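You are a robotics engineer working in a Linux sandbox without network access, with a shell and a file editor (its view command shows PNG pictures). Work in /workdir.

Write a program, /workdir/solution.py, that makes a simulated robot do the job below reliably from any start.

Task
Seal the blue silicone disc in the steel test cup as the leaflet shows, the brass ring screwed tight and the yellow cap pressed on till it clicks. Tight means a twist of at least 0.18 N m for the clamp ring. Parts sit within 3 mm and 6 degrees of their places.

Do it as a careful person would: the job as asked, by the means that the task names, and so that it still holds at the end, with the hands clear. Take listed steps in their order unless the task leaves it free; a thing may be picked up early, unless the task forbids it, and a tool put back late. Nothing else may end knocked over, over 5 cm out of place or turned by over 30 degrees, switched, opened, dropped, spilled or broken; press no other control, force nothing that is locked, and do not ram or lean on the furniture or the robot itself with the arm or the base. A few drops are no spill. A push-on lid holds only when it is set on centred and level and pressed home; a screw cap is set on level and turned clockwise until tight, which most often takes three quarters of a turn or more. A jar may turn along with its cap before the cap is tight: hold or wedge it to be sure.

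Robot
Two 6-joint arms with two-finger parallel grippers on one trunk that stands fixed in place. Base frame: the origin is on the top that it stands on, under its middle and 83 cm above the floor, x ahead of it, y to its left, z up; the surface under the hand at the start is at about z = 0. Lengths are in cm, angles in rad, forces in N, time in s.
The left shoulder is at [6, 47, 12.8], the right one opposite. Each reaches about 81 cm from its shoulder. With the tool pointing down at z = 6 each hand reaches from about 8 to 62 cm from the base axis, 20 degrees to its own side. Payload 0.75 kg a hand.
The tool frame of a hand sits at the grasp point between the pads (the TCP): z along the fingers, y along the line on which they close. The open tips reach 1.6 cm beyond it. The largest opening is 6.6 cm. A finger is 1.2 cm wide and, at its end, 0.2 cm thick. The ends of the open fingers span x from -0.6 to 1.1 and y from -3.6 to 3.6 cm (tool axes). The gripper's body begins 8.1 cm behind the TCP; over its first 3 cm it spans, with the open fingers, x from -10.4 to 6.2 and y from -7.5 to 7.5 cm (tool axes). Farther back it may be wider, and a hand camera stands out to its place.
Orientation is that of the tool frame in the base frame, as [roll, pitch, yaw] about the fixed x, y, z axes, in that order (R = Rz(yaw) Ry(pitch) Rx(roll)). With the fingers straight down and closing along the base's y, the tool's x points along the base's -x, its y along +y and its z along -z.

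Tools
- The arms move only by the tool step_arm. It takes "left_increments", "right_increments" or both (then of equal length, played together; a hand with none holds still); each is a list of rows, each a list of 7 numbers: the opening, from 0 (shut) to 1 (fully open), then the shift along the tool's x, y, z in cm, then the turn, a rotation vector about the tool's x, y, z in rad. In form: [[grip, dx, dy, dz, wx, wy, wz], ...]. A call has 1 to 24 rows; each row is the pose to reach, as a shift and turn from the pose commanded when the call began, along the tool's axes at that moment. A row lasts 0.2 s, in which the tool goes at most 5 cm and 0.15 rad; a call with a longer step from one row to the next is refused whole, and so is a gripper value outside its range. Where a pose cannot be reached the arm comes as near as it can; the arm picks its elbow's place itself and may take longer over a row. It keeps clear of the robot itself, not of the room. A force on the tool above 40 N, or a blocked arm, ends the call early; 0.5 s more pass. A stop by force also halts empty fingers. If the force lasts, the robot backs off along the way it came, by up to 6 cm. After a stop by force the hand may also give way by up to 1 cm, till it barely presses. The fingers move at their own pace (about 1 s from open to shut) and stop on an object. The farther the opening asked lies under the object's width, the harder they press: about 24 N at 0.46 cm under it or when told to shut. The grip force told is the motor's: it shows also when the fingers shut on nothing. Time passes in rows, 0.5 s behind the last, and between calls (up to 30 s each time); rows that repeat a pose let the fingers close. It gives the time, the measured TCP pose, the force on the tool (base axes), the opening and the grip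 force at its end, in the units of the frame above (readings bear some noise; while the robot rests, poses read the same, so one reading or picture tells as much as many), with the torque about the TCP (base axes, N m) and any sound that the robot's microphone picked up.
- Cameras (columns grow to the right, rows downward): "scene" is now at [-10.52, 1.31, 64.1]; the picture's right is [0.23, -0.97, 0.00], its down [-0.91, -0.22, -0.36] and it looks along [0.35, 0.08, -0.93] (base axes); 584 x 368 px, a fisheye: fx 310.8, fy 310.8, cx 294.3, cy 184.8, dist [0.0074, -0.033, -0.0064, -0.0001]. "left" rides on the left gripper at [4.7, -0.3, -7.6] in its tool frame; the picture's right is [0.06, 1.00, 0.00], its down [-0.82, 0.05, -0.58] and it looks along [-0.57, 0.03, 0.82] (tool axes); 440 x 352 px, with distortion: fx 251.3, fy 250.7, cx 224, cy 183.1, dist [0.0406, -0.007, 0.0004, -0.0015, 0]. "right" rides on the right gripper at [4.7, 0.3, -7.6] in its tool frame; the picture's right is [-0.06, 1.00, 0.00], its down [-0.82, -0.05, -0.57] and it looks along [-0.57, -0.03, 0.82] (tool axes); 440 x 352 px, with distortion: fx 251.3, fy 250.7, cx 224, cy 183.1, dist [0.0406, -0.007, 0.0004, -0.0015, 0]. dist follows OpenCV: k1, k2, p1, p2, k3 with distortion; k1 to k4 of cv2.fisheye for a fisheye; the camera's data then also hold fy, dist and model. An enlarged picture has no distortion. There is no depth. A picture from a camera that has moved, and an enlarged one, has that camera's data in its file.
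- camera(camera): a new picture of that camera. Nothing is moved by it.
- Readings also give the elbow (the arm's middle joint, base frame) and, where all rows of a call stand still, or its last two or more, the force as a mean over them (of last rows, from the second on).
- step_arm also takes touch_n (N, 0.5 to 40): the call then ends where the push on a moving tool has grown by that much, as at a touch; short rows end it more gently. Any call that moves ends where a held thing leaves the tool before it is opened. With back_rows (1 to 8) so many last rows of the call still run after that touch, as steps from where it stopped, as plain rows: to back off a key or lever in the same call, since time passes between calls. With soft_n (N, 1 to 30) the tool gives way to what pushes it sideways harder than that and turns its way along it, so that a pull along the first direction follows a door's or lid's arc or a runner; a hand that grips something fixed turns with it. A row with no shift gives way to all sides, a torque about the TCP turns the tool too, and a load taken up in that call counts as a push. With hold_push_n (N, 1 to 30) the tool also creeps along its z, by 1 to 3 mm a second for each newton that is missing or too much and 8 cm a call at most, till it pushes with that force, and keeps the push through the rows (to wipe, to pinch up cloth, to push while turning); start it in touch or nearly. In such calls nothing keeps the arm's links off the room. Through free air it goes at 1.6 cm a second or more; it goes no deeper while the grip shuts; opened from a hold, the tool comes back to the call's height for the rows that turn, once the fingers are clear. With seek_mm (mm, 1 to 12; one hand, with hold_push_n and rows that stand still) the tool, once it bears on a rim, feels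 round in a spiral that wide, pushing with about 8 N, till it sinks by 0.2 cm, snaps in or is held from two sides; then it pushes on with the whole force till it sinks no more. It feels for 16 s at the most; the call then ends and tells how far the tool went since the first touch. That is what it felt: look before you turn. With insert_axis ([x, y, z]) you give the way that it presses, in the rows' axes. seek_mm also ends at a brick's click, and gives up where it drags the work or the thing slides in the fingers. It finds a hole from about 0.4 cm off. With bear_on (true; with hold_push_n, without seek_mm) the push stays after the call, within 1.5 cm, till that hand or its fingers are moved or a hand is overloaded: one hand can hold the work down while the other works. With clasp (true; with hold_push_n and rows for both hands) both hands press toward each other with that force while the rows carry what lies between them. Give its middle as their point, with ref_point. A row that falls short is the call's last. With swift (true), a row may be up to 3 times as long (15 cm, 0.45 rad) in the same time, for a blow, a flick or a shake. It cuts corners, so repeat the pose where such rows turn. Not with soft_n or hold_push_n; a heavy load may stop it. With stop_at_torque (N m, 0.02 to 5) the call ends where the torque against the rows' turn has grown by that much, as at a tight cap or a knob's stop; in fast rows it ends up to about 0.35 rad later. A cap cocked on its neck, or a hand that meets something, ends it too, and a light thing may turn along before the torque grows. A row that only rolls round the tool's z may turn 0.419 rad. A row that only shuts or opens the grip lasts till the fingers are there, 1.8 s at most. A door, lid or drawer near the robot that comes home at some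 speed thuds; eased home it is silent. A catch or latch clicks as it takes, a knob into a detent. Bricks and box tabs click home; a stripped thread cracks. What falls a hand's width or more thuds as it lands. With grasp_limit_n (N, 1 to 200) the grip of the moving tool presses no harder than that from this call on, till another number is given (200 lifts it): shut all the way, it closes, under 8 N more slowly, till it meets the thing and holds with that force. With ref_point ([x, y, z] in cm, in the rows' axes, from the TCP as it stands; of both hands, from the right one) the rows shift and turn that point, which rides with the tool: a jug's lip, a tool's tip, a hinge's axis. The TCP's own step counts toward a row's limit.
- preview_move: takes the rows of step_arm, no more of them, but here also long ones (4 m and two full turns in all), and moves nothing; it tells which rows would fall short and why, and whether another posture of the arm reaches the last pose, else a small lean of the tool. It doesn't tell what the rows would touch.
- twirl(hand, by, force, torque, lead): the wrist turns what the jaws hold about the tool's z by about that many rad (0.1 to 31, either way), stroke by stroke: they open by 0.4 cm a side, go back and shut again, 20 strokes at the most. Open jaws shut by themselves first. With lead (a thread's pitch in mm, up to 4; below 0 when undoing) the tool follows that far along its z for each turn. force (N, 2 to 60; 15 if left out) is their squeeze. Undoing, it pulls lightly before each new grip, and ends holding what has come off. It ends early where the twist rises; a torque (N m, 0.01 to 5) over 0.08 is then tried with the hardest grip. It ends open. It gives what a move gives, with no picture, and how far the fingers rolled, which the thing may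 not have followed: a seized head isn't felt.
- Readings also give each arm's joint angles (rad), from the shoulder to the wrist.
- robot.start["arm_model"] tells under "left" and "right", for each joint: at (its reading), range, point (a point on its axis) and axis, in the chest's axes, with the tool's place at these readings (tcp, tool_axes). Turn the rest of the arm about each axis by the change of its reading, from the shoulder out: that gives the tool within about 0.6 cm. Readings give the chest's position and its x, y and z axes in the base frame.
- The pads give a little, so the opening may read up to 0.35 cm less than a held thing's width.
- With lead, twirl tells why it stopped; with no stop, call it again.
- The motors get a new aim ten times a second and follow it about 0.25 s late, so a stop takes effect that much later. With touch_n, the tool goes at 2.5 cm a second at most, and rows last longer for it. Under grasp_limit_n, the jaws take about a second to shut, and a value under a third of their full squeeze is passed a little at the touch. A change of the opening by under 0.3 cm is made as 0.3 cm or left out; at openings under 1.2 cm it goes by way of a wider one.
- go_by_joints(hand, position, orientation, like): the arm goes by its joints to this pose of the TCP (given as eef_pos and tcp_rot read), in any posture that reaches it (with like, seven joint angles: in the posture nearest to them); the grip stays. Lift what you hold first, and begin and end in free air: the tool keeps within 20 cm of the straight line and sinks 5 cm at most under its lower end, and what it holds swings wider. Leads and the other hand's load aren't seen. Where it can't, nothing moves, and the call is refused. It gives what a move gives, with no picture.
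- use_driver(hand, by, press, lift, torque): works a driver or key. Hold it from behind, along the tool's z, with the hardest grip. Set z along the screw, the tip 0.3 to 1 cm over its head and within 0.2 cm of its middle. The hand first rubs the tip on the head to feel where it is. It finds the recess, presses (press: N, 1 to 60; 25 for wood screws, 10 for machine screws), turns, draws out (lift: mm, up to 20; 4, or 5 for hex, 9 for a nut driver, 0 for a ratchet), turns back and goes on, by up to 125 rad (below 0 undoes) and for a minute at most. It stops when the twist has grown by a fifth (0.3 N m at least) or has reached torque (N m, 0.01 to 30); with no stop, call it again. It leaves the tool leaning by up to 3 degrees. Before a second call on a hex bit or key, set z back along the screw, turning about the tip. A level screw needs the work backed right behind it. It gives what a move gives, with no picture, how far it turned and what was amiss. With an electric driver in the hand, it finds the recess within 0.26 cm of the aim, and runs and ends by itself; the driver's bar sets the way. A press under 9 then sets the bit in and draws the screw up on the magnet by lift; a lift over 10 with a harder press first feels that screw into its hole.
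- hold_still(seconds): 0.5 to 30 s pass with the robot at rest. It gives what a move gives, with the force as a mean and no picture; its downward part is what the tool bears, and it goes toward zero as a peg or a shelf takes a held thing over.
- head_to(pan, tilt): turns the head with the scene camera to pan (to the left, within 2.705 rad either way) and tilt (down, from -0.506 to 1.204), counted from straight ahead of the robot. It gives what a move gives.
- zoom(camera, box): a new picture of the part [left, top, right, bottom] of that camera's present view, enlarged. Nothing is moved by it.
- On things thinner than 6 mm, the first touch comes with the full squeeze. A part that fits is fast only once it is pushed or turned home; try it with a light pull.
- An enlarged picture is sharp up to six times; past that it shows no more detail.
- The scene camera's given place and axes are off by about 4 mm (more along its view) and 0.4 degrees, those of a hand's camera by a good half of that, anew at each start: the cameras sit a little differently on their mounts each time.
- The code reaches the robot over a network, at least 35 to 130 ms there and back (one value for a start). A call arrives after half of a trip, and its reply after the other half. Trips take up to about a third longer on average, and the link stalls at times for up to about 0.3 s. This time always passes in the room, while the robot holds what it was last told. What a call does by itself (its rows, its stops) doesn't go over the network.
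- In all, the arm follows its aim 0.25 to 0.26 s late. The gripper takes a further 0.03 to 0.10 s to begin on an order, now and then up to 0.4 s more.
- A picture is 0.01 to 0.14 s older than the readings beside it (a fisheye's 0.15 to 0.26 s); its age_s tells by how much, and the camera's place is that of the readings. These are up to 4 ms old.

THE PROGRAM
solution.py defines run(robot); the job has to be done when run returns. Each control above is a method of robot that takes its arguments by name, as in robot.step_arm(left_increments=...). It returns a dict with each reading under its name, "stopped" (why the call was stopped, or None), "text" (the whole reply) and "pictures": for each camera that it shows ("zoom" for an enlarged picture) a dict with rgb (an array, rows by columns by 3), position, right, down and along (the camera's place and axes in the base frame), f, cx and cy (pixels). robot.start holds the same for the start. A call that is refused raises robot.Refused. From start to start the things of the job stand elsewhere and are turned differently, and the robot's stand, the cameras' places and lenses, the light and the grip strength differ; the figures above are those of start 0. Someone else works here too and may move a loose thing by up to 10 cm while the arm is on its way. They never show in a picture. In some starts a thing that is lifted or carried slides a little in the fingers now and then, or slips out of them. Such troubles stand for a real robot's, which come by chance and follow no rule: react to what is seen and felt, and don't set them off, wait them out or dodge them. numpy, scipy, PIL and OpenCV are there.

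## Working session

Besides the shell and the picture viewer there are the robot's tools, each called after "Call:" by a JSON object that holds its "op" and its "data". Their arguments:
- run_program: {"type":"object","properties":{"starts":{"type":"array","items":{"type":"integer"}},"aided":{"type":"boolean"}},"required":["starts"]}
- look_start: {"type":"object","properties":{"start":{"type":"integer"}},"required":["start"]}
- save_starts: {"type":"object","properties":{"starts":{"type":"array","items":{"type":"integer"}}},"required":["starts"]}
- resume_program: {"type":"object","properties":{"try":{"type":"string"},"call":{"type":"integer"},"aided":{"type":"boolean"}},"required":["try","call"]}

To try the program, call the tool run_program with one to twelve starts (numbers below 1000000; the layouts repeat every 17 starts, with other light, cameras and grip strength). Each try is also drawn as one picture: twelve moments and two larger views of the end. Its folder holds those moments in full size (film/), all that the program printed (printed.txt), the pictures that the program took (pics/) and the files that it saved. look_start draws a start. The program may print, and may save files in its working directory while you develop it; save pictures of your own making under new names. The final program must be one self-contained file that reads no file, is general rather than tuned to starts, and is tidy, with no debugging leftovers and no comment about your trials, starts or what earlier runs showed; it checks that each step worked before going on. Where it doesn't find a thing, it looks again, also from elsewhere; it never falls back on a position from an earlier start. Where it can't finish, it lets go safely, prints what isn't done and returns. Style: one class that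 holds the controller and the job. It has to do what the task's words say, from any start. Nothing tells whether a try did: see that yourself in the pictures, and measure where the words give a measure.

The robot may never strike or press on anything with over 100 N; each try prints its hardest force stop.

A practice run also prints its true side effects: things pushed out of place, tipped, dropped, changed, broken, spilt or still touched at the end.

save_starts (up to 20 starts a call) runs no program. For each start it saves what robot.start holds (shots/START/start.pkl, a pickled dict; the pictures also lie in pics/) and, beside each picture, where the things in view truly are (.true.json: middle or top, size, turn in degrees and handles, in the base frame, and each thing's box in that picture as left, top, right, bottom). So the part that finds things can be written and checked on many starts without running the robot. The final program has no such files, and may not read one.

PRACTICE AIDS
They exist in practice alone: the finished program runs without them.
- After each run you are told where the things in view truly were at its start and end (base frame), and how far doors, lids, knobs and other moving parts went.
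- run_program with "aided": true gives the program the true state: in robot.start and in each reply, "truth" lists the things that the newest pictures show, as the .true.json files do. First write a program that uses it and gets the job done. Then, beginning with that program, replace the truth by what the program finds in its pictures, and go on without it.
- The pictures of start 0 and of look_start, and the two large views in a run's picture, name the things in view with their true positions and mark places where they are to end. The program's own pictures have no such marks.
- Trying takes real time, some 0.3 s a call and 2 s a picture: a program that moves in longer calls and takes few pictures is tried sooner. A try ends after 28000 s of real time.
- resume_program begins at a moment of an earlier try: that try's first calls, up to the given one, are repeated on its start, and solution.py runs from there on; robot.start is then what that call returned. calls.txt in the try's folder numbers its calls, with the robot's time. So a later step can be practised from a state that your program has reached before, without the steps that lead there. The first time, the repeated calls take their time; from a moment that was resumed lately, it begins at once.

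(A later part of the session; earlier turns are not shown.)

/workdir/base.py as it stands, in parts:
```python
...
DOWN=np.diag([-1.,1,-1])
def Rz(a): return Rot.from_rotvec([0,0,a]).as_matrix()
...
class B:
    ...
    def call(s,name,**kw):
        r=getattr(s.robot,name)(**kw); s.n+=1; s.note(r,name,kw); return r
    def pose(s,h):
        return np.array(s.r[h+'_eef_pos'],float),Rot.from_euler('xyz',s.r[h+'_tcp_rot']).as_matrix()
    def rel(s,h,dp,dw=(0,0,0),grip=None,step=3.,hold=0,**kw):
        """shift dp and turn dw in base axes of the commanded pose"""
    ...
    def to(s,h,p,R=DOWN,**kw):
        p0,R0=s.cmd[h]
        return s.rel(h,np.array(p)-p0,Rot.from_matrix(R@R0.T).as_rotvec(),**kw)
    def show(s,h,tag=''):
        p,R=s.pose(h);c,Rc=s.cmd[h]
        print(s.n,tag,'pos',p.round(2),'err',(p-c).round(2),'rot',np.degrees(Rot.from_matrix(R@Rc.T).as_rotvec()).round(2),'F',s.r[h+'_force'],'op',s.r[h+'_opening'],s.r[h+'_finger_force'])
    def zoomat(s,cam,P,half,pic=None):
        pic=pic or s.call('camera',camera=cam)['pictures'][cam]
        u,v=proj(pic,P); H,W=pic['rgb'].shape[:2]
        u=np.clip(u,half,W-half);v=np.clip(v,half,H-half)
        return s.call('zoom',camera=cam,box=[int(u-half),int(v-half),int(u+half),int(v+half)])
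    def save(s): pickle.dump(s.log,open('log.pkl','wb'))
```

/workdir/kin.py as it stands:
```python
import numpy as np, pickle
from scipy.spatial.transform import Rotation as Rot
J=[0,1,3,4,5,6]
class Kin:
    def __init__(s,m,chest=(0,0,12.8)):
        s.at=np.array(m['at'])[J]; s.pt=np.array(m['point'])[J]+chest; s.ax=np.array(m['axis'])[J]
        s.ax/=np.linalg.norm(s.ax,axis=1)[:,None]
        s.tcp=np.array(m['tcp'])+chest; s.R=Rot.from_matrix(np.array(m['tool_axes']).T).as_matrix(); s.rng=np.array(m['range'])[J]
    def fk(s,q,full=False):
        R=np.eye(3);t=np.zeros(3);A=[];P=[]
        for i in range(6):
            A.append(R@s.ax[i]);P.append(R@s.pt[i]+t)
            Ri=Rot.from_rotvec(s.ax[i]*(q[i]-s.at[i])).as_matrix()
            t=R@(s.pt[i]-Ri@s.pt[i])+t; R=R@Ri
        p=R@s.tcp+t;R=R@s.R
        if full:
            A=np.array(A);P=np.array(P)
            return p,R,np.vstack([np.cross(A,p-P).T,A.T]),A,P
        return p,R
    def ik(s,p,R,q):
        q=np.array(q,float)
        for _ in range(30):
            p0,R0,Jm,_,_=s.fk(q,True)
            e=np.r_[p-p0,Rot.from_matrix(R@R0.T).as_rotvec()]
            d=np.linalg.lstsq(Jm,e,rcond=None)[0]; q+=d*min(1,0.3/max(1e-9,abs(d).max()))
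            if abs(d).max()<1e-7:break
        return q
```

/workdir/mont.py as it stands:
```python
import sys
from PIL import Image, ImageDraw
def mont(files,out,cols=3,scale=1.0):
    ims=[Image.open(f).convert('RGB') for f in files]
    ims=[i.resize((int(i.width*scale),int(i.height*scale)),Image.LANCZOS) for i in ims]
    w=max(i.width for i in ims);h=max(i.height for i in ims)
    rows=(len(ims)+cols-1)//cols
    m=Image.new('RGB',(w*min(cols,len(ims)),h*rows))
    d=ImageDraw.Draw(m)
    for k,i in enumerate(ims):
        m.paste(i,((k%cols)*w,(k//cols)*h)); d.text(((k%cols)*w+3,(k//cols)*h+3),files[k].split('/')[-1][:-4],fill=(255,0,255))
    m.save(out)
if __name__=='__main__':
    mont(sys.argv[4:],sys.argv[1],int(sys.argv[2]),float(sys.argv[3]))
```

```bash
cd /workdir; cat > a1.py <<'E'
from kin import *
import sys
np.set_printoptions(suppress=True,linewidth=200,formatter={'float':lambda x:f'{x:5.1f}'})
L=pickle.load(open(sys.argv[1]+'/log.pkl','rb')); h=sys.argv[2]
K=Kin(L[0]['r']['arm_model'][h])
qp=None
for e in L:
    if e['name'] not in('step_arm','start','hold_still'): continue
    r=e['r']; q=np.array(r[h+'_joint angles'])[J]
    pm=np.array(r[h+'_eef_pos']);Rm=Rot.from_euler('xyz',r[h+'_tcp_rot']).as_matrix()
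    qm=K.ik(pm,Rm,q); qc=K.ik(*e['cmd'][h],q)
    if qp is None: qp=qc;qq=qm;cp=e['cmd'][h][0]
    print(e['n'],r['time'],e['name'][0],(e['cmd'][h][0]-cp)*10,'e',(pm-e['cmd'][h][0])*10,'qe',(qm-qc)*1e3,'F',np.array(r[h+'_force'])); qp=qc;qq=qm;cp=e['cmd'][h][0]
E
python3 a1.py $(ls -d runs/* | tail -1) left
```

```text
0 0.0 s [  0.0   0.0   0.0] e [  0.0   0.0   0.0] qe [  0.0   0.0   0.0   0.0   0.0   0.0] F [ -0.1  -0.7   0.5]
1 2.0 s [  0.0   0.0   0.0] e [  0.0   0.1   0.0] qe [ -0.1  -0.3   0.5  -0.0  -0.1  -0.1] F [  1.4  -1.2   0.2]
2 4.1 s [-68.2 -129.6 -141.8] e [  1.1   4.2   0.2] qe [ -5.7  -5.9   9.5   1.2   6.3  -7.5] F [ -4.8  11.6  -2.2]
3 5.0 s [  0.0   0.0  20.0] e [  1.8   2.8  -5.2] qe [ -5.4   4.9   9.0   0.0  -1.3  -3.9] F [ -3.1   8.8  -3.7]
4 6.1 h [  0.0   0.0   0.0] e [  1.7   2.8  -4.8] qe [ -5.8   6.0   5.9   1.5   2.5  -4.4] F [ -3.0   9.3  -2.8]
5 7.3 h [  0.0   0.0   0.0] e [  1.7   2.7  -4.1] qe [ -5.0   5.4   4.5  -0.4   3.6  -3.4] F [ -2.3   7.7  -3.5]
6 8.4 h [  0.0   0.0   0.0] e [  1.7   2.5  -3.9] qe [ -5.2   4.6   5.3   0.4   1.9  -3.6] F [ -2.0   6.6  -4.3]
7 10.1 h [  0.0   0.0   0.0] e [  1.7   2.3  -3.6] qe [ -5.0   5.2   3.2   0.4   3.3  -3.5] F [ -2.2   6.5  -2.5]
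8 12.7 h [  0.0   0.0   0.0] e [  1.8   2.4  -3.4] qe [ -4.6   6.1   1.0  -1.3   6.1  -2.9] F [ -3.0   7.4  -2.4]
9 17.4 h [  0.0   0.0   0.0] e [  1.8   1.9  -2.9] qe [ -4.5   6.3  -1.0  -0.5   6.0  -4.1] F [  0.1   2.9  -0.2]
10 26.0 h [  0.0   0.0   0.0] e [  1.6   1.4  -2.6] qe [ -3.4   5.5  -0.7  -1.6   3.9  -3.8] F [  0.7   0.2  -0.2]
11 26.9 s [  0.0   0.0 -20.0] e [  2.3  -0.5   5.5] qe [ -3.1  -5.0 -10.0  -1.6   6.0  -2.5] F [  1.2  -2.7   3.6]
12 28.0 h [  0.0   0.0   0.0] e [  2.2  -0.5   4.6] qe [ -2.9  -4.6  -7.6  -1.6   3.2  -2.3] F [  0.7  -2.1   3.0]
13 29.1 h [  0.0   0.0   0.0] e [  2.2  -0.4   4.3] qe [ -2.7  -3.3  -8.8  -2.4   5.0  -3.0] F [  1.2  -2.0   2.7]
14 30.3 h [  0.0   0.0   0.0] e [  2.1  -0.0   4.0] qe [ -2.8  -4.8  -5.2  -2.4   2.9  -3.1] F [  0.5  -1.9   3.8]
15 31.9 h [  0.0   0.0   0.0] e [  2.0   0.2   3.6] qe [ -2.9  -3.7  -5.8  -2.3   4.6  -3.1] F [  0.4  -1.1   2.8]
16 34.6 h [  0.0   0.0   0.0] e [  1.9   0.2   3.2] qe [ -2.7  -3.6  -4.6  -2.3   3.3  -2.9] F [  0.8   0.0   1.6]
17 39.2 h [  0.0   0.0   0.0] e [  1.6   0.4   2.2] qe [ -2.0  -2.7  -2.7  -3.1   2.4  -0.9] F [  0.2   0.8   2.0]
18 47.9 h [  0.0   0.0   0.0] e [  1.4   0.6   1.1] qe [ -2.0  -0.1  -3.5  -2.5   4.3  -2.2] F [ -0.2   1.5   0.7]
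19 48.7 s [  0.0  20.0   0.0] e [ -0.2  -1.8  -7.5] qe [  3.3  22.9 -13.0  -3.6   5.6   5.6] F [  4.3 -12.8   0.6]
20 49.9 h [  0.0   0.0   0.0] e [  0.2  -1.1  -7.9] qe [  2.0  21.5  -9.2  -3.6   3.2   4.3] F [  4.9 -12.8  -0.6]
21 51.0 h [  0.0   0.0   0.0] e [  0.2  -1.0  -7.8] qe [  1.9  21.1  -8.8  -3.6   3.2   4.2] F [  4.7 -11.9   0.2]
22 52.2 h [  0.0   0.0   0.0] e [  0.2  -0.8  -7.8] qe [  1.7  20.4  -7.7  -3.6   2.8   4.0] F [  4.0 -11.5   0.2]
23 53.8 h [  0.0   0.0   0.0] e [  0.3  -0.7  -7.6] qe [  1.5  20.0  -7.8  -3.6   3.2   3.8] F [  4.0  -9.7  -0.6]
24 56.5 h [  0.0   0.0   0.0] e [  0.0  -0.3  -7.5] qe [  1.7  18.2  -5.0  -3.6   2.3   4.0] F [  4.5  -9.5  -0.4]
25 61.1 h [  0.0   0.0   0.0] e [  0.2  -0.0  -7.1] qe [  1.1  17.1  -4.6  -3.6   2.9   3.4] F [  3.0  -8.1  -0.3]
26 69.8 h [  0.0   0.0   0.0] e [  0.3   0.2  -6.2] qe [  0.4  14.6  -3.3  -2.8   2.4   2.6] F [  2.1  -4.9  -0.9]
27 70.6 s [  0.0 -20.0   0.0] e [  2.9   4.1  -0.4] qe [ -7.2  -4.6   9.3  -3.1   2.3  -5.2] F [ -4.6  12.5  -1.7]
28 71.8 h [  0.0   0.0   0.0] e [  2.3   3.8  -0.0] qe [ -6.2  -6.2  10.6  -2.2   0.7  -4.3] F [ -4.6  12.4  -2.4]
29 73.0 h [  0.0   0.0   0.0] e [  2.3   3.6   0.1] qe [ -6.1  -5.5   9.1  -2.3   1.5  -6.3] F [ -3.9  11.8  -2.1]
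30 74.1 h [  0.0   0.0   0.0] e [  2.3   3.5   0.2] qe [ -5.3  -5.8   9.4  -4.1   0.8  -5.2] F [ -3.1  11.1  -1.7]
31 75.7 h [  0.0   0.0   0.0] e [  2.6   3.0   0.4] qe [ -5.4  -3.7   5.0  -4.1   3.0  -5.4] F [ -3.4  10.3  -2.6]
32 78.4 h [  0.0   0.0   0.0] e [  2.6   2.7   0.5] qe [ -5.5  -4.1   5.4  -3.3   1.2  -5.6] F [ -4.1   8.5  -0.9]
33 83.1 h [  0.0   0.0   0.0] e [  2.1   2.5   0.4] qe [ -4.4  -4.1   5.7  -3.3   0.9  -4.5] F [ -2.7   6.6  -0.7]
34 91.7 h [  0.0   0.0   0.0] e [  1.9   1.6   0.4] qe [ -3.4  -1.1   0.6  -3.3   3.0  -3.5] F [ -2.1   3.9   0.0]
35 92.6 s [ 20.0   0.0   0.0] e [ -1.1   2.5  -0.7] qe [  0.8  -6.7  14.1  -2.4  -2.3   5.7] F [ -6.4  12.8  -1.7]
36 93.8 h [  0.0   0.0   0.0] e [ -0.8   2.4  -0.5] qe [  0.3  -5.9  12.0  -2.4  -1.0   5.2] F [ -5.8  12.0  -2.5]
37 95.0 h [  0.0   0.0   0.0] e [ -0.7   2.2  -0.4] qe [  1.0  -5.8  11.4  -4.2  -1.4   5.2] F [ -5.0  11.2  -1.7]
38 96.1 h [  0.0   0.0   0.0] e [ -0.6   2.1  -0.4] qe [  0.9  -5.2  10.4  -4.2  -1.0   5.1] F [ -5.4  11.2  -2.3]
39 97.8 h [  0.0   0.0   0.0] e [ -0.5   2.0  -0.6] qe [  0.8  -4.5  10.0  -4.2  -1.2   5.0] F [ -5.3   9.7  -1.4]
40 100.4 h [  0.0   0.0   0.0] e [ -0.4   1.7  -0.5] qe [  0.6  -4.8  10.1  -3.4  -2.8   4.6] F [ -4.5   8.3  -1.1]
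41 105.1 h [  0.0   0.0   0.0] e [ -0.1   1.5  -0.4] qe [  0.2  -3.6   7.6  -3.4  -1.6   4.3] F [ -3.6   7.2  -1.4]
42 113.8 h [  0.0   0.0   0.0] e [  0.3   1.0  -0.4] qe [ -0.1  -1.0   3.1  -3.4   0.3   4.0] F [ -1.8   4.7   0.1]
43 114.6 s [-20.0   0.0   0.0] e [  3.4  -0.2  -8.9] qe [ -4.7  26.0 -14.9  -3.4   6.6  -5.8] F [  5.6 -14.3   0.2]
44 115.8 h [  0.0   0.0   0.0] e [  3.2   0.1  -8.9] qe [ -5.2  25.2 -13.5  -1.5   6.9  -6.6] F [  6.0 -13.4   0.1]
45 116.9 h [  0.0   0.0   0.0] e [  3.1   0.2  -8.8] qe [ -4.4  24.0 -11.7  -3.4   5.5  -5.5] F [  6.7 -12.7  -0.2]
46 118.1 h [  0.0   0.0   0.0] e [  3.0   0.2  -8.7] qe [ -4.3  23.8 -11.7  -3.4   5.7  -5.3] F [  5.7 -12.7   0.7]
47 119.7 h [  0.0   0.0   0.0] e [  3.0   0.3  -8.6] qe [ -4.3  23.3 -11.3  -3.4   5.7  -5.4] F [  5.2 -10.9  -0.1]
48 122.4 h [  0.0   0.0   0.0] e [  2.7   0.9  -8.3] qe [ -4.3  20.5  -7.3  -3.4   4.6  -5.3] F [  4.6  -9.7  -0.1]
49 127.0 h [  0.0   0.0   0.0] e [  2.5   1.0  -7.8] qe [ -4.3  18.0  -4.7  -2.6   2.6  -5.5] F [  3.5  -7.8  -0.4]
50 135.7 h [  0.0   0.0   0.0] e [  1.8   0.9  -6.8] qe [ -3.0  16.6  -5.6  -2.5   4.9  -4.2] F [  3.0  -6.3  -0.2]
51 136.6 s [  0.0   0.0  20.0] e [  1.0   3.0 -14.5] qe [ -2.8  22.4  10.5  -3.4  -2.1  -3.1] F [  0.6   0.0  -5.1]
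52 137.6 s [  0.0   0.0   0.0] e [  0.9   3.1 -14.0] qe [ -2.7  21.6  10.2  -3.4  -1.0  -3.0] F [  0.3  -1.2  -4.3]
53 138.7 s [  0.0   0.0   0.0] e [  1.1   2.9 -13.5] qe [ -3.2  20.9   9.7  -2.6  -1.6  -3.6] F [  0.6   0.1  -3.8]
54 140.2 s [  0.0   0.0   0.0] e [  1.0   2.9 -12.9] qe [ -3.0  20.4   8.5  -2.6   0.0  -3.4] F [  0.5   0.1  -4.4]
55 142.6 s [  0.0   0.0   0.0] e [  1.2   2.4 -11.9] qe [ -2.7  19.2   7.2  -3.3  -1.0  -2.1] F [  0.5  -1.3  -4.5]
56 147.5 s [  0.0   0.0   0.0] e [  1.2   1.8 -10.5] qe [ -1.9  18.6   3.4  -4.3   0.7  -0.9] F [  1.1  -0.9  -3.5]
57 148.5 s [  0.0   0.0 -20.0] e [  1.8  -0.0  -1.9] qe [ -1.7   7.5  -6.5  -4.1   3.4  -0.4] F [  4.2  -8.3   2.0]
58 149.6 s [  0.0   0.0   0.0] e [  1.6   0.5  -3.2] qe [ -2.1   8.2  -3.4  -3.0   2.1  -2.2] F [  3.8  -8.9   2.3]
59 150.6 s [  0.0   0.0   0.0] e [  1.5   0.6  -3.3] qe [ -2.0   7.8  -2.3  -3.0   1.5  -2.1] F [  4.1  -7.6   2.1]
60 152.1 s [  0.0   0.0   0.0] e [  1.5   0.8  -3.4] qe [ -2.1   7.1  -0.8  -3.0   0.7  -2.3] F [  2.9  -7.4   1.3]
61 154.5 s [  0.0   0.0   0.0] e [  1.3   0.9  -3.5] qe [ -1.6   8.0  -1.9  -3.8   2.8  -1.5] F [  3.5  -6.3   0.7]
62 159.4 s [  0.0   0.0   0.0] e [  1.2   1.2  -3.8] qe [ -1.6   6.9   0.9  -3.8   1.0  -1.6] F [  2.5  -5.1   0.2]
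```

```bash
cd /workdir
cat > e3.py <<'E'
def run(robot):
    b=B(robot)
    b.call('head_to',pan=0,tilt=1.1)
    b.to('right',[25,-30,25])
    h='left'
    C=np.array([26.6,-2.7,4.4])
    b.to(h,C+[0,0,10]); b.to(h,C+[0,0,2.5]); b.show(h)
    b.zoomat(h,C,75)
    b.to(h,C+[4.7,0,2.5]); b.show(h)
    b.zoomat(h,C,75)
    b.to(h,C+[-4,0,2.5]); b.show(h)
    b.zoomat(h,C,75)
    b.to(h,C+[-4,0,10])
    # side view
    Rs=Rot.from_rotvec([0,-0.5,0]).as_matrix()@DOWN
    b.to(h,C+[-4,0,3],Rs); b.show(h)
    b.zoomat(h,C-[0,0,1.5],90)
    G=np.array([30.9,11.7,1.7])
    b.to(h,G+[-5,0,8],Rs); b.to(h,G+[-5,0,3],Rs); b.show(h)
    b.zoomat(h,G,60)
    b.to(h,[30,0,20])
    for g in (0.64,0.3,0):
        b.rel(h,[0,0,0],grip=g); b.show(h)
        b.call('zoom',camera=h,box=[110,50,330,226])
    p,R=b.pose(h)
    b.zoomat('scene',p,20)
    b.to(h,[30,0,20],Rz(-1.57)@DOWN,grip=1)
    b.zoomat('scene',p+[0,0,3],35)
    b.zoomat('scene',p+[0,0,8],70)
    b.save()
E
cat base.py e3.py > solution.py
```

```text
(no output)
```

Call:
{"op": "run_program", "data": {"starts": [12]}}

```text
start 12: the program ran to its end; ended at 27 s after 34 calls; force stops 0; side effects: none; picture: runs/005_start12/film.png
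truly, at the start (base frame, cm): test cup middle [26.6, -2.7, 2.2], turned -9.0 degrees; desiccant capsule middle [30.9, 19.7, 1.8], turned -89.0 degrees; flat gasket middle [23.4, 19.7, 1.7], turned -89.0 degrees; silicone disc middle [23.4, 11.7, 1.7], turned -89.0 degrees; flat gasket middle [30.9, 11.7, 1.7], turned -89.0 degrees; slip ring middle [18.1, -16.6, 2.0], turned -106.0 degrees; clamp ring middle [27.9, -27.3, 1.8], turned -119.0 degrees; dust cap middle [18.7, -3.8, 0.6], turned -39.0 degrees; parts board middle [26.4, 15.7, 0.9], turned -89.0 degrees; parts board middle [19.9, -21.3, 0.9], turned -106.0 degrees; table sign middle [54.0, 28.0, 5.5], turned -174.0 degrees; sealed pad case middle [32.2, -42.5, 1.6], turned -86.0 degrees; sealed button tin middle [23.5, -42.5, 1.7], turned -97.0 degrees; parts board middle [27.0, -42.5, 0.4], turned -90.0 degrees; leaflet middle [70.4, -1.5, 13.3], turned -92.0 degrees
truly, at the end (base frame, cm): test cup middle [26.3, -2.7, 2.2], turned -15.0 degrees; desiccant capsule middle [30.9, 19.7, 1.8], turned -89.0 degrees; flat gasket middle [23.4, 19.7, 1.7], turned -89.0 degrees; silicone disc middle [23.4, 11.7, 1.7], turned -89.0 degrees; flat gasket middle [30.9, 11.7, 1.7], turned -89.0 degrees; slip ring middle [18.1, -16.6, 2.0], turned -106.0 degrees; clamp ring middle [27.9, -27.3, 1.8], turned -119.0 degrees; dust cap middle [18.7, -3.8, 0.6], turned -39.0 degrees; parts board middle [26.4, 15.7, 0.9], turned -89.0 degrees; parts board middle [19.9, -21.3, 0.9], turned -106.0 degrees; sealed button tin middle [23.5, -42.5, 1.7], turned -97.0 degrees; sealed pad case middle [32.2, -42.5, 1.6], turned -86.0 degrees; parts board middle [27.0, -42.5, 0.4], turned -90.0 degrees; table sign middle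 [54.0, 28.0, 5.5], turned -174.0 degrees; leaflet middle [70.4, -1.5, 13.3], turned -92.0 degrees
truly, parts that move: sixth island drawer slides from 0 (shut) to 360 (open) mm: 0 at the start, 0 to 0 on the way, 0 at the end
4  pos [26.97 -2.89  7.45] err [ 0.37 -0.19  0.55] rot [-0.38 -0.57  0.03] F [0.8, -1.2, 3.1] op 6.59 0.0
7  pos [31.5  -2.66  6.79] err [ 0.2   0.04 -0.11] rot [ 0.38 -0.23  0.49] F [-8.0, 15.5, -1.8] op 6.59 0.0
10  pos [22.94 -2.97  5.77] err [ 0.34 -0.27 -1.13] rot [ 1.12 -0.12 -0.2 ] F [5.5, -14.8, -0.2] op 6.59 0.1
14  pos [22.78 -2.79  7.19] err [ 0.18 -0.09 -0.21] rot [ 0.58 -0.06  0.35] F [1.4, -8.6, 2.0] op 6.59 0.2
18  pos [25.71 11.34  5.47] err [-0.19 -0.36  0.77] rot [-0.43 -0.69 -0.15] F [0.2, -2.7, 2.9] op 6.59 0.1
22  pos [29.73 -0.13 20.11] err [-0.27 -0.13  0.11] rot [ 0.09 -0.11  0.09] F [-8.7, 16.4, -7.0] op 4.19 0.0
24  pos [29.76 -0.15 20.09] err [-0.24 -0.15  0.09] rot [0.44 0.   0.09] F [-9.1, 16.5, -6.6] op 1.98 0.0
26  pos [29.88 -0.26 19.74] err [-0.12 -0.26 -0.26] rot [ 0.32 -0.17  0.09] F [5.6, -11.4, 5.6] op 0.0 25.9
```

```bash
cd /workdir; P=$(ls -d runs/* | tail -1)/pics; python3 mont.py pics/a.png 3 1.4 $(ls $P/*zoom.png | head -6); python3 mont.py pics/b.png 3 1 $(ls $P/*zoom.png | tail -5)
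```

```text
(no output)
```

View /workdir/pics/a.png

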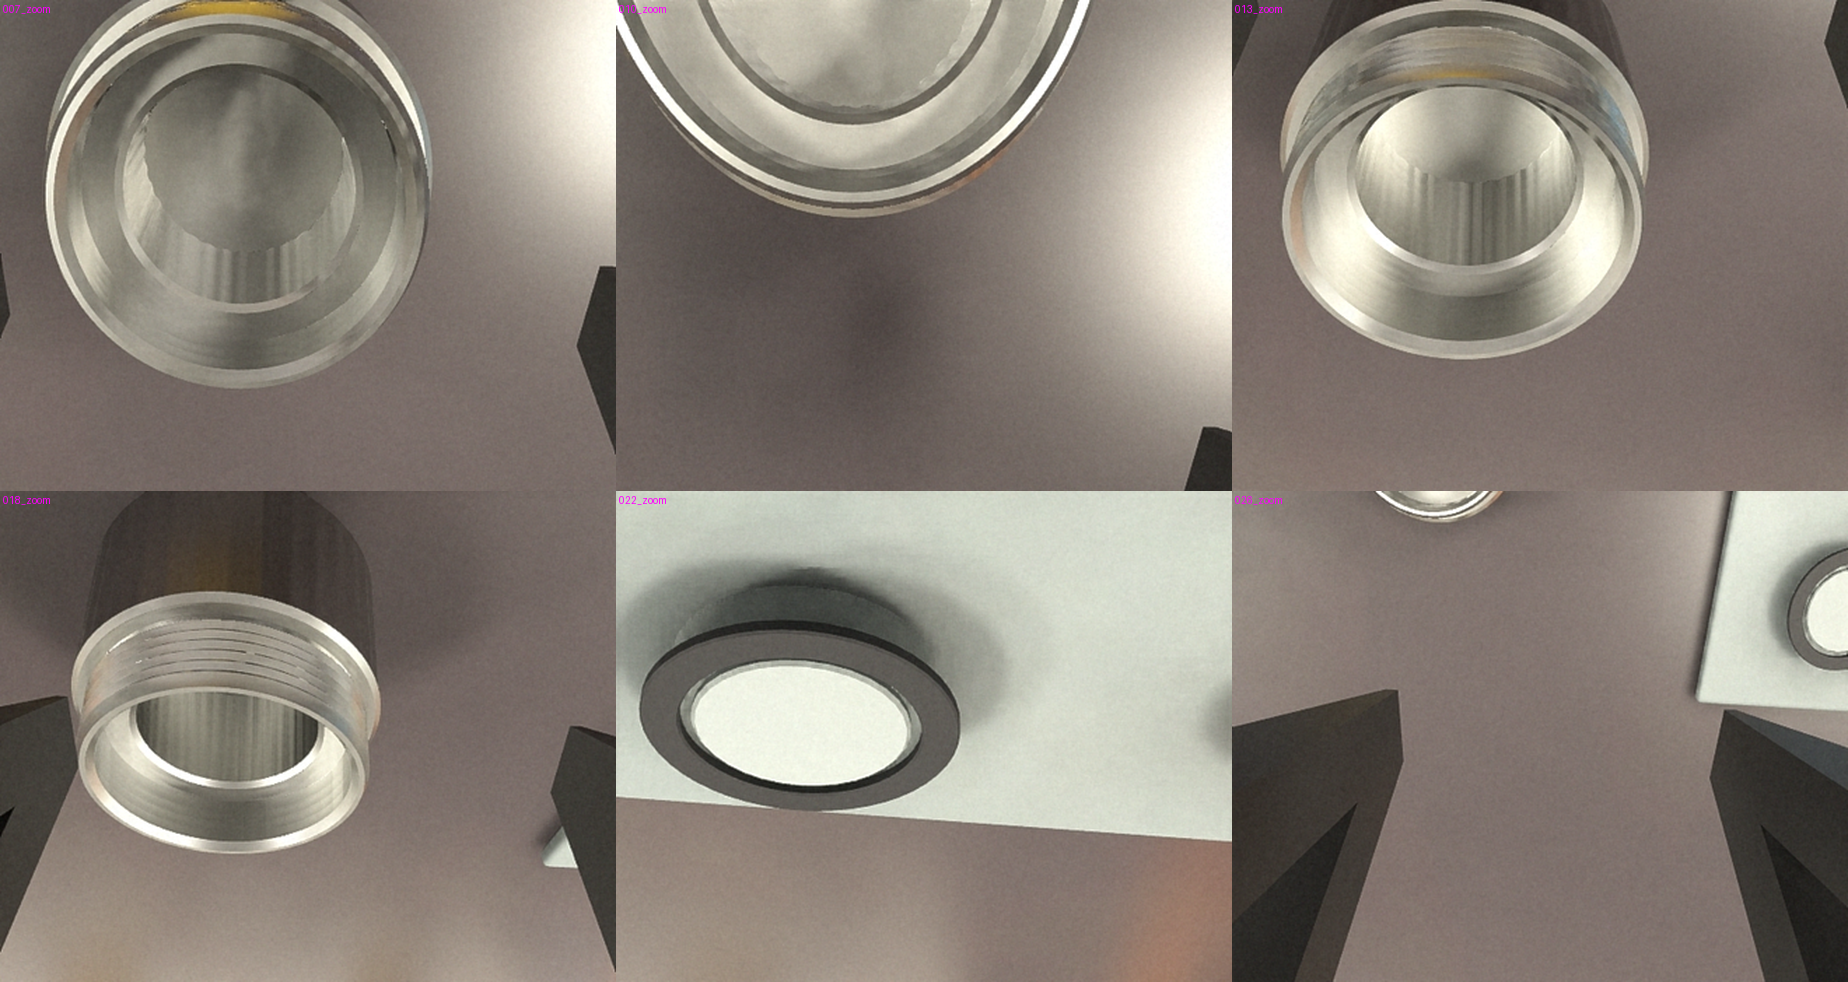

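View /workdir/pics/b.png

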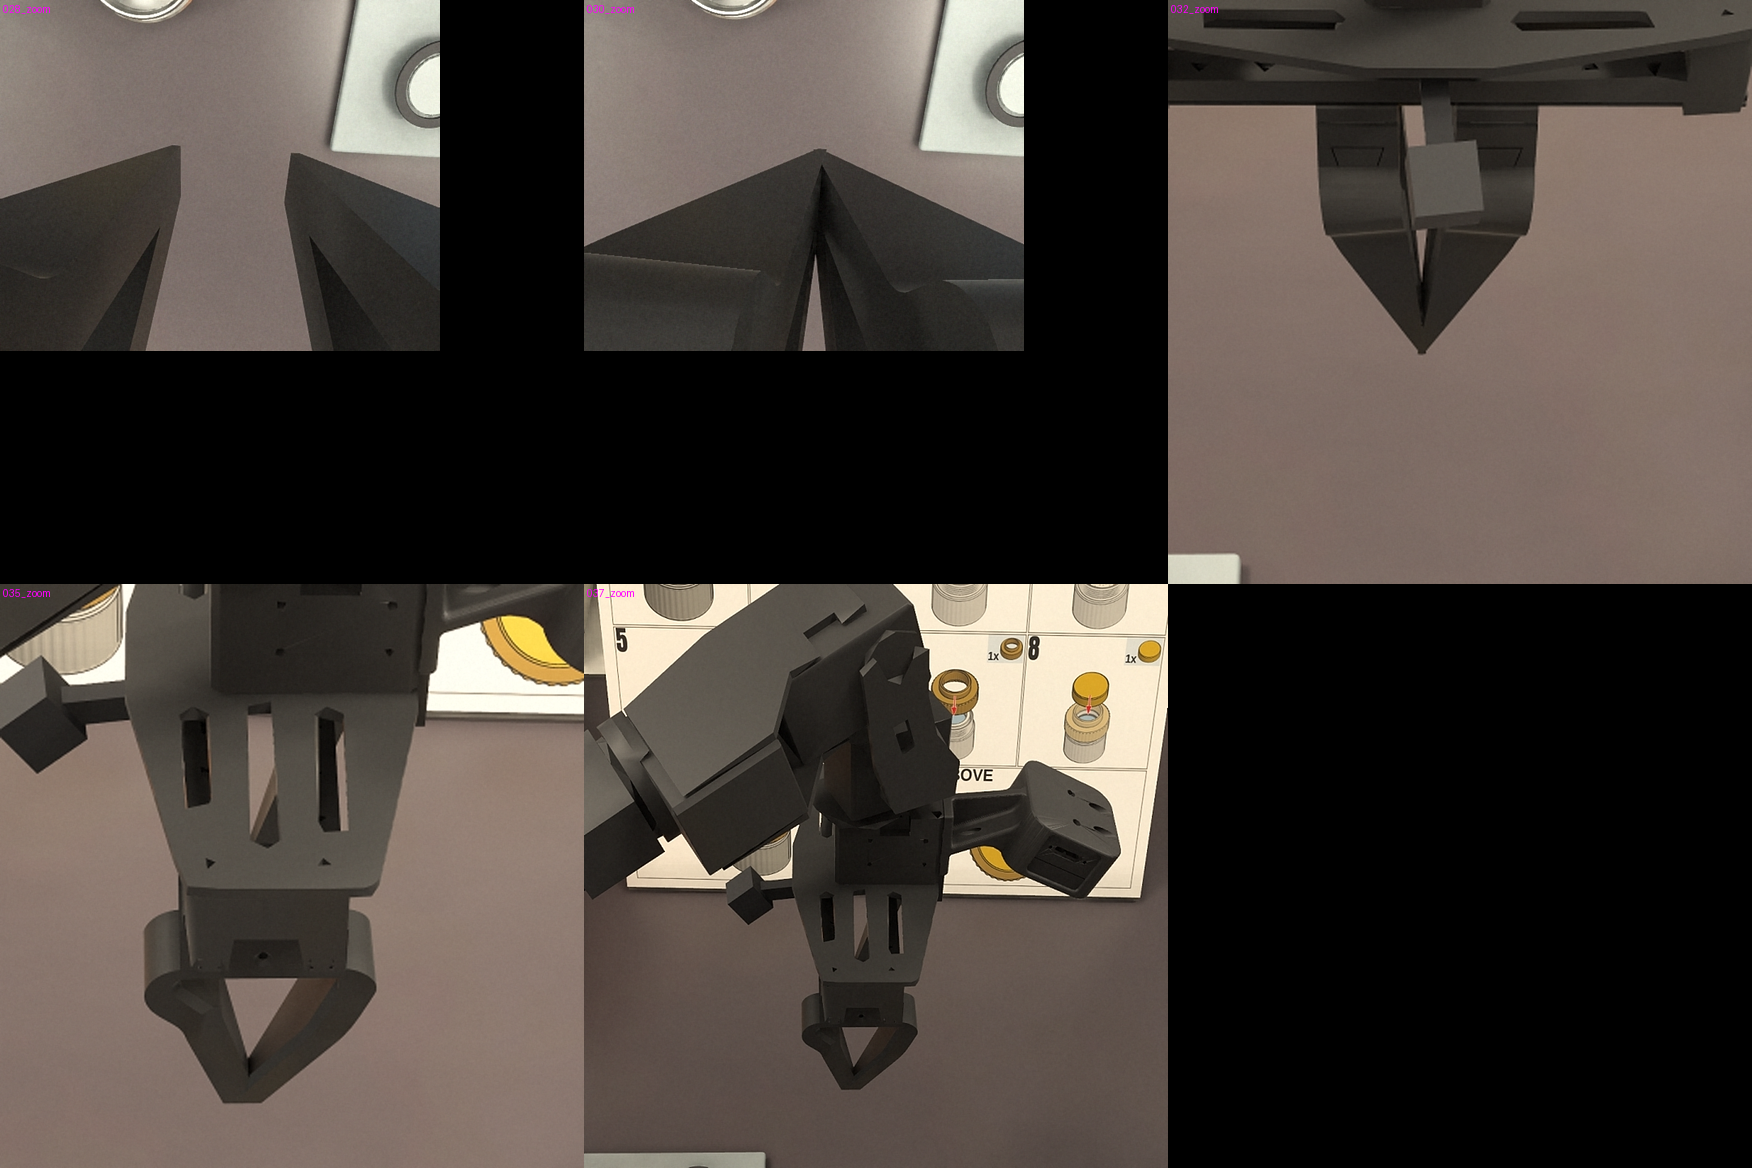

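```bash
cd /workdir; cat > vis.py <<'E'
import numpy as np, cv2, json
from scipy.spatial.transform import Rotation as Rot
from scipy.optimize import minimize, least_squares
from scipy import ndimage as ndi
from PIL import Image
np.set_printoptions(suppress=True,precision=3,linewidth=180)
def load(f):
    f=f[:-4] if f.endswith('.png') else f
    p=json.load(open(f+'.json')); 
    for k in('position','right','down','along'): p[k]=np.array(p[k],float)
    p['rgb']=np.array(Image.open(f+'.png').convert('RGB')); return p
def axes(p): return np.array([p['right'],p['down'],p['along']])
def project(p,P):
    v=(np.asarray(P)-p['position'])@axes(p).T
    return np.stack([p['cx']+p['f']*v[...,0]/v[...,2],p['cy']+p['f']*v[...,1]/v[...,2]],-1)
def ray(p,u,v): 
    d=np.array([(u-p['cx'])/p['f'],(v-p['cy'])/p['f'],1])@axes(p); return d/np.linalg.norm(d)
def circ(pose,r,z,t):
    R=Rot.from_rotvec([pose[3],pose[4],0]).as_matrix()
    return pose[:3]+np.stack([r*np.cos(t),r*np.sin(t),z+0*t],-1)@R.T
def grads(p,s=1.0):
    g=np.log(p['rgb'].astype(np.float32).mean(2)+20)
    return ndi.gaussian_filter(g,s,order=(0,1)),ndi.gaussian_filter(g,s,order=(1,0))
T=np.linspace(0,2*np.pi,180,endpoint=False)
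def resp(p,G,pose,r,z,t=T):
    a=project(p,circ(pose,r,z,t));b=project(p,circ(pose,r,z,t+0.01))
    d=b-a;n=np.stack([d[:,1],-d[:,0]],1);n/=np.linalg.norm(n,axis=1)[:,None]
    gx=ndi.map_coordinates(G[0],[a[:,1],a[:,0]],order=1);gy=ndi.map_coordinates(G[1],[a[:,1],a[:,0]],order=1)
    return gx*n[:,0]+gy*n[:,1]
def fitpts(p,pts,r,z,pose):
    def f(x):
        a=project(p,circ(x,r,z,np.linspace(0,6.2832,3000)))
        return np.array([np.linalg.norm(a-q,axis=1).min() for q in pts])
    return least_squares(f,pose,diff_step=1e-3,x_scale=[1,1,1,.1,.1]).x
def draw(p,pose,rings,out,S=3):
    im=cv2.resize(p['rgb'],None,fx=S,fy=S,interpolation=cv2.INTER_CUBIC)
    for r,z in rings:
        for u,v in project(p,circ(pose,r,z,T[::2])): cv2.circle(im,(int((u+.5)*S),int((v+.5)*S)),1,(255,0,0),-1)
    if out: Image.fromarray(im).save(out)
    return im
E
cat > g1.py <<'E'
from vis import *
from scipy.optimize import differential_evolution
P='runs/005_start12/pics/'
maps=[];ims=[]
for n,pts,c in [('007',[(47,195),(240,388),(425,200),(240,15),(100,325),(375,325)],26.6),('013',[(50,218),(230,358),(410,218),(230,85),(90,300),(370,300)],26.3),('018',[(78,268),(228,362),(368,275),(225,197),(120,333),(330,335)],26.3)]:
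    p=load(P+n+'_zoom'); pts=np.array(pts)/1.4
    pose=fitpts(p,pts,2.45,0,np.array([c,-2.7,4.4,0.01,0.01]))
    G=grads(p)
    f=lambda x:-np.sqrt(np.abs(resp(p,G,x,2.45,0))+0.003).mean()
    r=differential_evolution(f,[(v-d,v+d) for v,d in zip(pose,[.08,.08,.15,.04,.04])],seed=1,tol=1e-4,popsize=12)
    pose=r.x; print(n,pose[:3],np.degrees(pose[3:]),r.fun)
    rs=np.arange(1.4,2.9,0.01);zs=np.arange(0.2,-4.6,-0.02)
    M=np.array([[np.sqrt(np.abs(resp(p,G,pose,r,z))+0.002).mean() for r in rs] for z in zs]); maps.append(M)
    mx=ndi.maximum_filter(M,7); 
    pk=sorted([(M[i,j],rs[j],zs[i]) for i,j in zip(*np.nonzero(M==mx))],reverse=True)[:12]
    print([tuple(float(round(x,3)) for x in q) for q in pk])
    ims.append(draw(p,pose,[(2.45,0)],None,2))
M=np.hstack([(m-m.min())/(m.max()-m.min()) for m in maps])
Image.fromarray(cv2.resize((M*255).astype(np.uint8),None,fx=3,fy=4)).save('pics/b.png')
Image.fromarray(np.hstack(ims)).save('pics/a.png')
E
time python3 g1.py
```

```text
007 [26.321 -3.651  4.529] [-2.402 -3.065] -0.3760734316125897
[(0.375, 2.45, 0.0), (0.294, 2.54, -0.22), (0.291, 2.35, 0.0), (0.29, 2.36, 0.2), (0.26, 2.56, -0.8), (0.232, 1.76, -1.12), (0.231, 2.23, -0.16), (0.227, 1.72, -1.4), (0.223, 2.33, -0.36), (0.222, 1.66, -1.24), (0.222, 2.7, -1.06), (0.218, 2.55, -1.12)]
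013 [26.129 -3.824  4.753] [-0.162 -1.341] -0.3520770249381831
[(0.361, 1.69, -1.32), (0.35, 2.45, 0.0), (0.3, 2.83, -1.72), (0.275, 1.77, -1.16), (0.254, 2.31, -0.26), (0.204, 2.72, -1.62), (0.201, 2.56, -1.46), (0.199, 2.4, -0.34), (0.196, 2.8, -1.44), (0.195, 2.59, -2.3), (0.195, 2.67, -2.12), (0.192, 2.47, -2.18)]
018 [25.402 -4.22   4.967] [-1.574 -1.96 ] -0.3634931286291325
[(0.374, 1.63, -1.22), (0.362, 2.45, 0.0), (0.344, 2.78, -1.58), (0.338, 2.21, -0.14), (0.291, 2.27, -0.18), (0.283, 1.48, -0.92), (0.28, 1.65, -1.04), (0.273, 1.54, -0.96), (0.272, 1.79, -1.36), (0.272, 1.4, -0.86), (0.263, 2.64, -1.76), (0.263, 1.71, -1.08)]
real	0m13.703s
user	0m13.964s
sys	0m0.104s
```

View /workdir/pics/a.png

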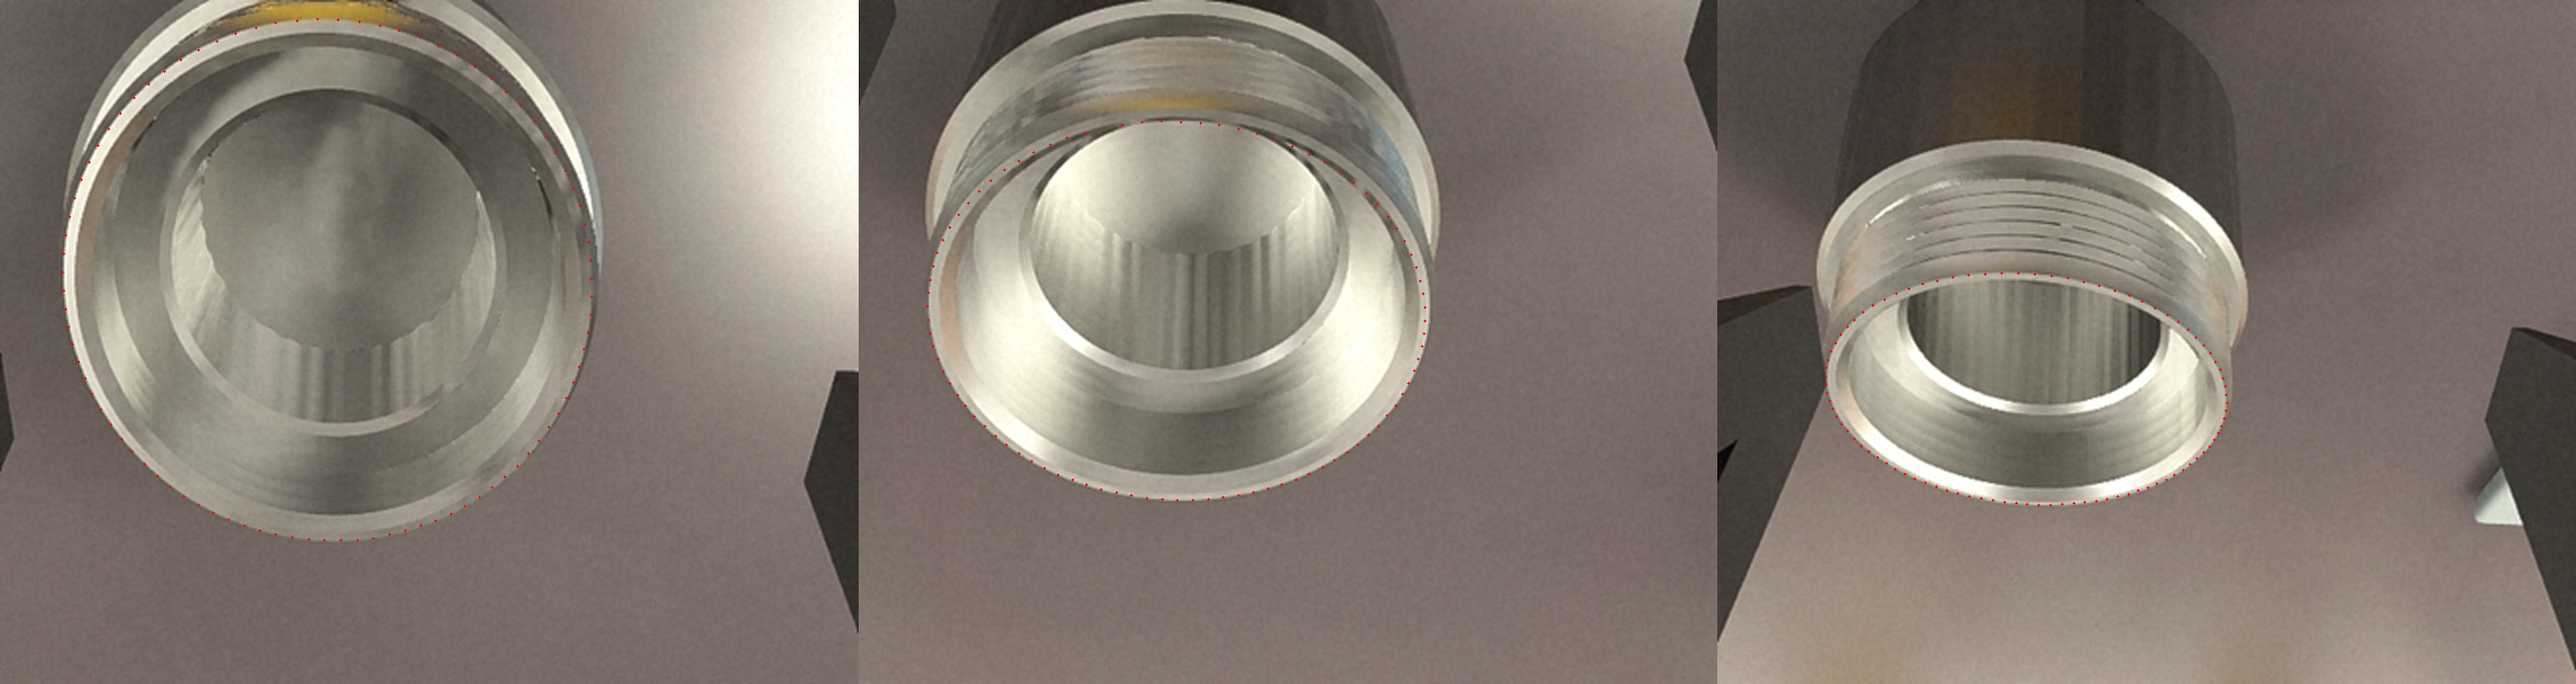

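```bash
cd /workdir; cat >> vis.py <<'E'

def visible(cam,rings,k,t):
    """cam in object frame; rings (r,z,side) side +1 outer, -1 inner"""
    r,z,side=rings[k][:3]
    P=np.stack([r*np.cos(t),r*np.sin(t),z+0*t],-1); ok=np.ones(len(t),bool)
    for r2,z2,s2 in [q[:3] for q in rings]:
        if s2==side and z2>z+1e-6:
            Q=P+(cam-P)*((z2-z)/(cam[2]-z)); ok&=side*(np.hypot(Q[:,0],Q[:,1])-r2)>0.03
    return ok
def edges(p,pose,rings,w,img,n=120):
    R=Rot.from_rotvec([pose[3],pose[4],0]).as_matrix(); cam=R.T@(p['position']-pose[:3])
    t0=np.linspace(0,2*np.pi,n,endpoint=False); out=[]
    s=np.arange(-w-1,w+1.01,0.5)
    for k,q in enumerate(rings):
        t=t0[visible(cam,rings,k,t0)]
        if not len(t): continue
        a=project(p,circ(pose,q[0],q[1],t));d=project(p,circ(pose,q[0],q[1],t+.01))-a
        d/=np.linalg.norm(d,axis=1)[:,None]; nn=np.stack([d[:,1],-d[:,0]],1)
        prof=0
        for o in(-1.5,0,1.5):
            S=a[:,None]+o*d[:,None]+s[None,:,None]*nn[:,None]
            prof=prof+cv2.remap(img,S[...,0].astype('f'),S[...,1].astype('f'),cv2.INTER_CUBIC,borderMode=cv2.BORDER_REPLICATE)/3
        g=np.linalg.norm(prof[:,2:]-prof[:,:-2],axis=2); ss=s[1:-1]
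        i=g[:,1:-1].argmax(1)+1; j=np.arange(len(t)); g0,g1,g2=g[j,i-1],g[j,i],g[j,i+1]
        ok=(g1>=g0)&(g1>=g2)&(g1>6)&(a>3).all(1)&(a<np.array(img.shape[1::-1])-4).all(1)
        off=ss[i]+0.25*(g0-g2)/(g0-2*g1+g2-1e-9)
        out+=[(k,t[m],*(a[m]+off[m]*nn[m]),*nn[m],g1[m]) for m in np.nonzero(ok)[0]]
    return np.array(out)
def resid(p,pose,rings,E):
    q=np.array([r[:2] for r in rings])[E[:,0].astype(int)]
    return ((project(p,circ(pose,q[:,0],q[:,1],E[:,1]))-E[:,2:4])*E[:,4:6]).sum(1)
def prep(p): return cv2.GaussianBlur(p['rgb'].astype('f'),(0,0),0.7)
E
cat > g2.py <<'E'
from vis import *
from scipy.optimize import differential_evolution
P='runs/005_start12/pics/'
ps=[load(P+n+'_zoom') for n in('007','013','018')]+[load('runs/003_start12/pics/024_zoom'),load('runs/003_start12/pics/027_zoom'),load('runs/002_start12/pics/011_zoom')]
poses=[np.r_[26.321,-3.651,4.529,np.radians([-2.4,-2])],np.r_[26.129,-3.824,4.753,np.radians([-1.5,-1.3])],np.r_[25.402,-4.22,4.967,np.radians([-1.5,-2])],np.r_[26.3,-3.9,4.6,-.03,-.03],np.r_[26.3,-3.7,4.6,-.03,-.03],np.r_[26.6,-2.7,4.4,0,0]]
def mk(x): 
    R1,R2,R3,c,d,R5,R6,c2,e,R7,c3=x
    return [(R1,0,1),(R2,0,-1),(R3,-c,-1),(R3,-d,-1),(R5,-d,-1),(R6,-d-c2,-1),(R7,-e,1),(2.7,-e-c3,1)]
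x=np.array([2.40,2.31,2.19,.15,1.12,1.72,1.62,.12,1.45,2.6,.1])
for i,p in enumerate(ps):
    G=grads(p); rings=mk(x); R=np.eye(3); vs=[T[::2][visible(p['position']-poses[i][:3],rings,k,T[::2])] for k in range(len(rings))]
    f=lambda y:-np.concatenate([np.sqrt(np.abs(resp(p,G,y,q[0],q[1],t))+0.003) for q,t in zip(rings,vs) if len(t)]).mean()
    D=[.2,.2,.4,.04,.04] if i<3 else [.5,.5,.8,.04,.04] if i<5 else [.7,.7,.01,.001,.001]
    r=differential_evolution(f,[(v-d,v+d) for v,d in zip(poses[i],D)],seed=1,tol=1e-3,popsize=12); poses[i]=r.x; print(r.x,r.fun)
imgs=[prep(p) for p in ps]
for w in(2.5,2,2,1.5,1.5,1.5):
    Es=[edges(p,po,mk(x),w,im) for p,po,im in zip(ps,poses,imgs)]
    def f(y):
        rings=mk(y[:11]); po=y[11:].reshape(-1,5)
        return np.concatenate([resid(p,q,rings,E) for p,q,E in zip(ps,po,Es)]+[(po[-1,2:]-[4.4,0,0])*[1,50,50]])
    r=least_squares(f,np.r_[x,np.ravel(poses)],loss='cauchy',f_scale=0.3); x=r.x[:11];poses=list(r.x[11:].reshape(-1,5))
    print(x,np.median(abs(r.fun)),len(r.fun))
for p,q,E in zip(ps,poses,Es): 
    e=resid(p,q,mk(x),E)
    print(q[:3],np.degrees(q[3:]),[(int((E[:,0]==k).sum()),round(float(np.median(abs(e[E[:,0]==k]))),2)) for k in range(8)])
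Image.fromarray(np.hstack([draw(p,q,[r[:2] for r in mk(x)],None,2)[:700] for p,q in list(zip(ps,poses))[:2]])).save('pics/a.png')
E
time python3 g2.py 2>&1 | grep -v Warn
```

```text
[26.246 -3.651  4.707 -0.021 -0.062] -0.2516051532936359
[26.017 -3.732  4.859 -0.051 -0.034] -0.2407321979052545
[25.202 -4.201  5.093 -0.02  -0.038] -0.3232699284072881
[26.664 -3.826  4.652 -0.028 -0.041] -0.37689373133735515
[26.343 -3.693  4.775 -0.02  -0.035] -0.30658743226600094
[26.658 -2.39   4.39  -0.001  0.001] -0.28499593166983767
[2.36  2.265 2.145 0.157 1.101 1.695 1.597 0.112 1.4   2.598 0.108] 0.11484163342034051 3775
[2.359 2.263 2.143 0.156 1.099 1.694 1.595 0.11  1.397 2.599 0.108] 0.08855727363846641 3900
[2.359 2.263 2.143 0.155 1.1   1.695 1.595 0.109 1.398 2.598 0.108] 0.07708954095712783 3945
[2.359 2.263 2.143 0.155 1.1   1.695 1.595 0.109 1.398 2.598 0.108] 0.07345684486182687 4132
[2.359 2.263 2.143 0.155 1.1   1.695 1.595 0.109 1.398 2.598 0.108] 0.07280352984383387 4132
[2.359 2.263 2.143 0.155 1.1   1.695 1.595 0.109 1.398 2.598 0.108] 0.0727617447488261 4129
[26.171 -3.641  4.912] [-1.19  -3.321] [(119, 0.05), (102, 0.05), (104, 0.09), (53, 0.1), (96, 0.08), (105, 0.06), (36, 0.06), (38, 0.05)]
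[25.718 -3.771  5.101] [-1.442 -3.186] [(120, 0.05), (106, 0.06), (111, 0.07), (45, 0.16), (90, 0.07), (99, 0.06), (53, 0.06), (56, 0.04)]
[25.071 -4.187  5.179] [-1.219 -2.342] [(119, 0.05), (110, 0.12), (84, 0.1), (48, 0.13), (68, 0.09), (70, 0.09), (60, 0.13), (66, 0.04)]
[26.583 -3.812  4.931] [-1.163 -3.246] [(120, 0.06), (120, 0.08), (117, 0.1), (70, 0.18), (112, 0.12), (119, 0.07), (59, 0.05), (65, 0.03)]
[26.275 -3.685  4.935] [-1.184 -3.303] [(120, 0.05), (115, 0.06), (113, 0.08), (73, 0.09), (103, 0.08), (105, 0.08), (54, 0.06), (60, 0.05)]
[26.553 -2.393  4.526] [ 0.17 -0.01] [(120, 0.04), (87, 0.11), (104, 0.12), (43, 0.25), (68, 0.06), (89, 0.12), (58, 0.15), (74, 0.07)]
real	0m13.019s
user	0m16.300s
sys	0m0.128s
```

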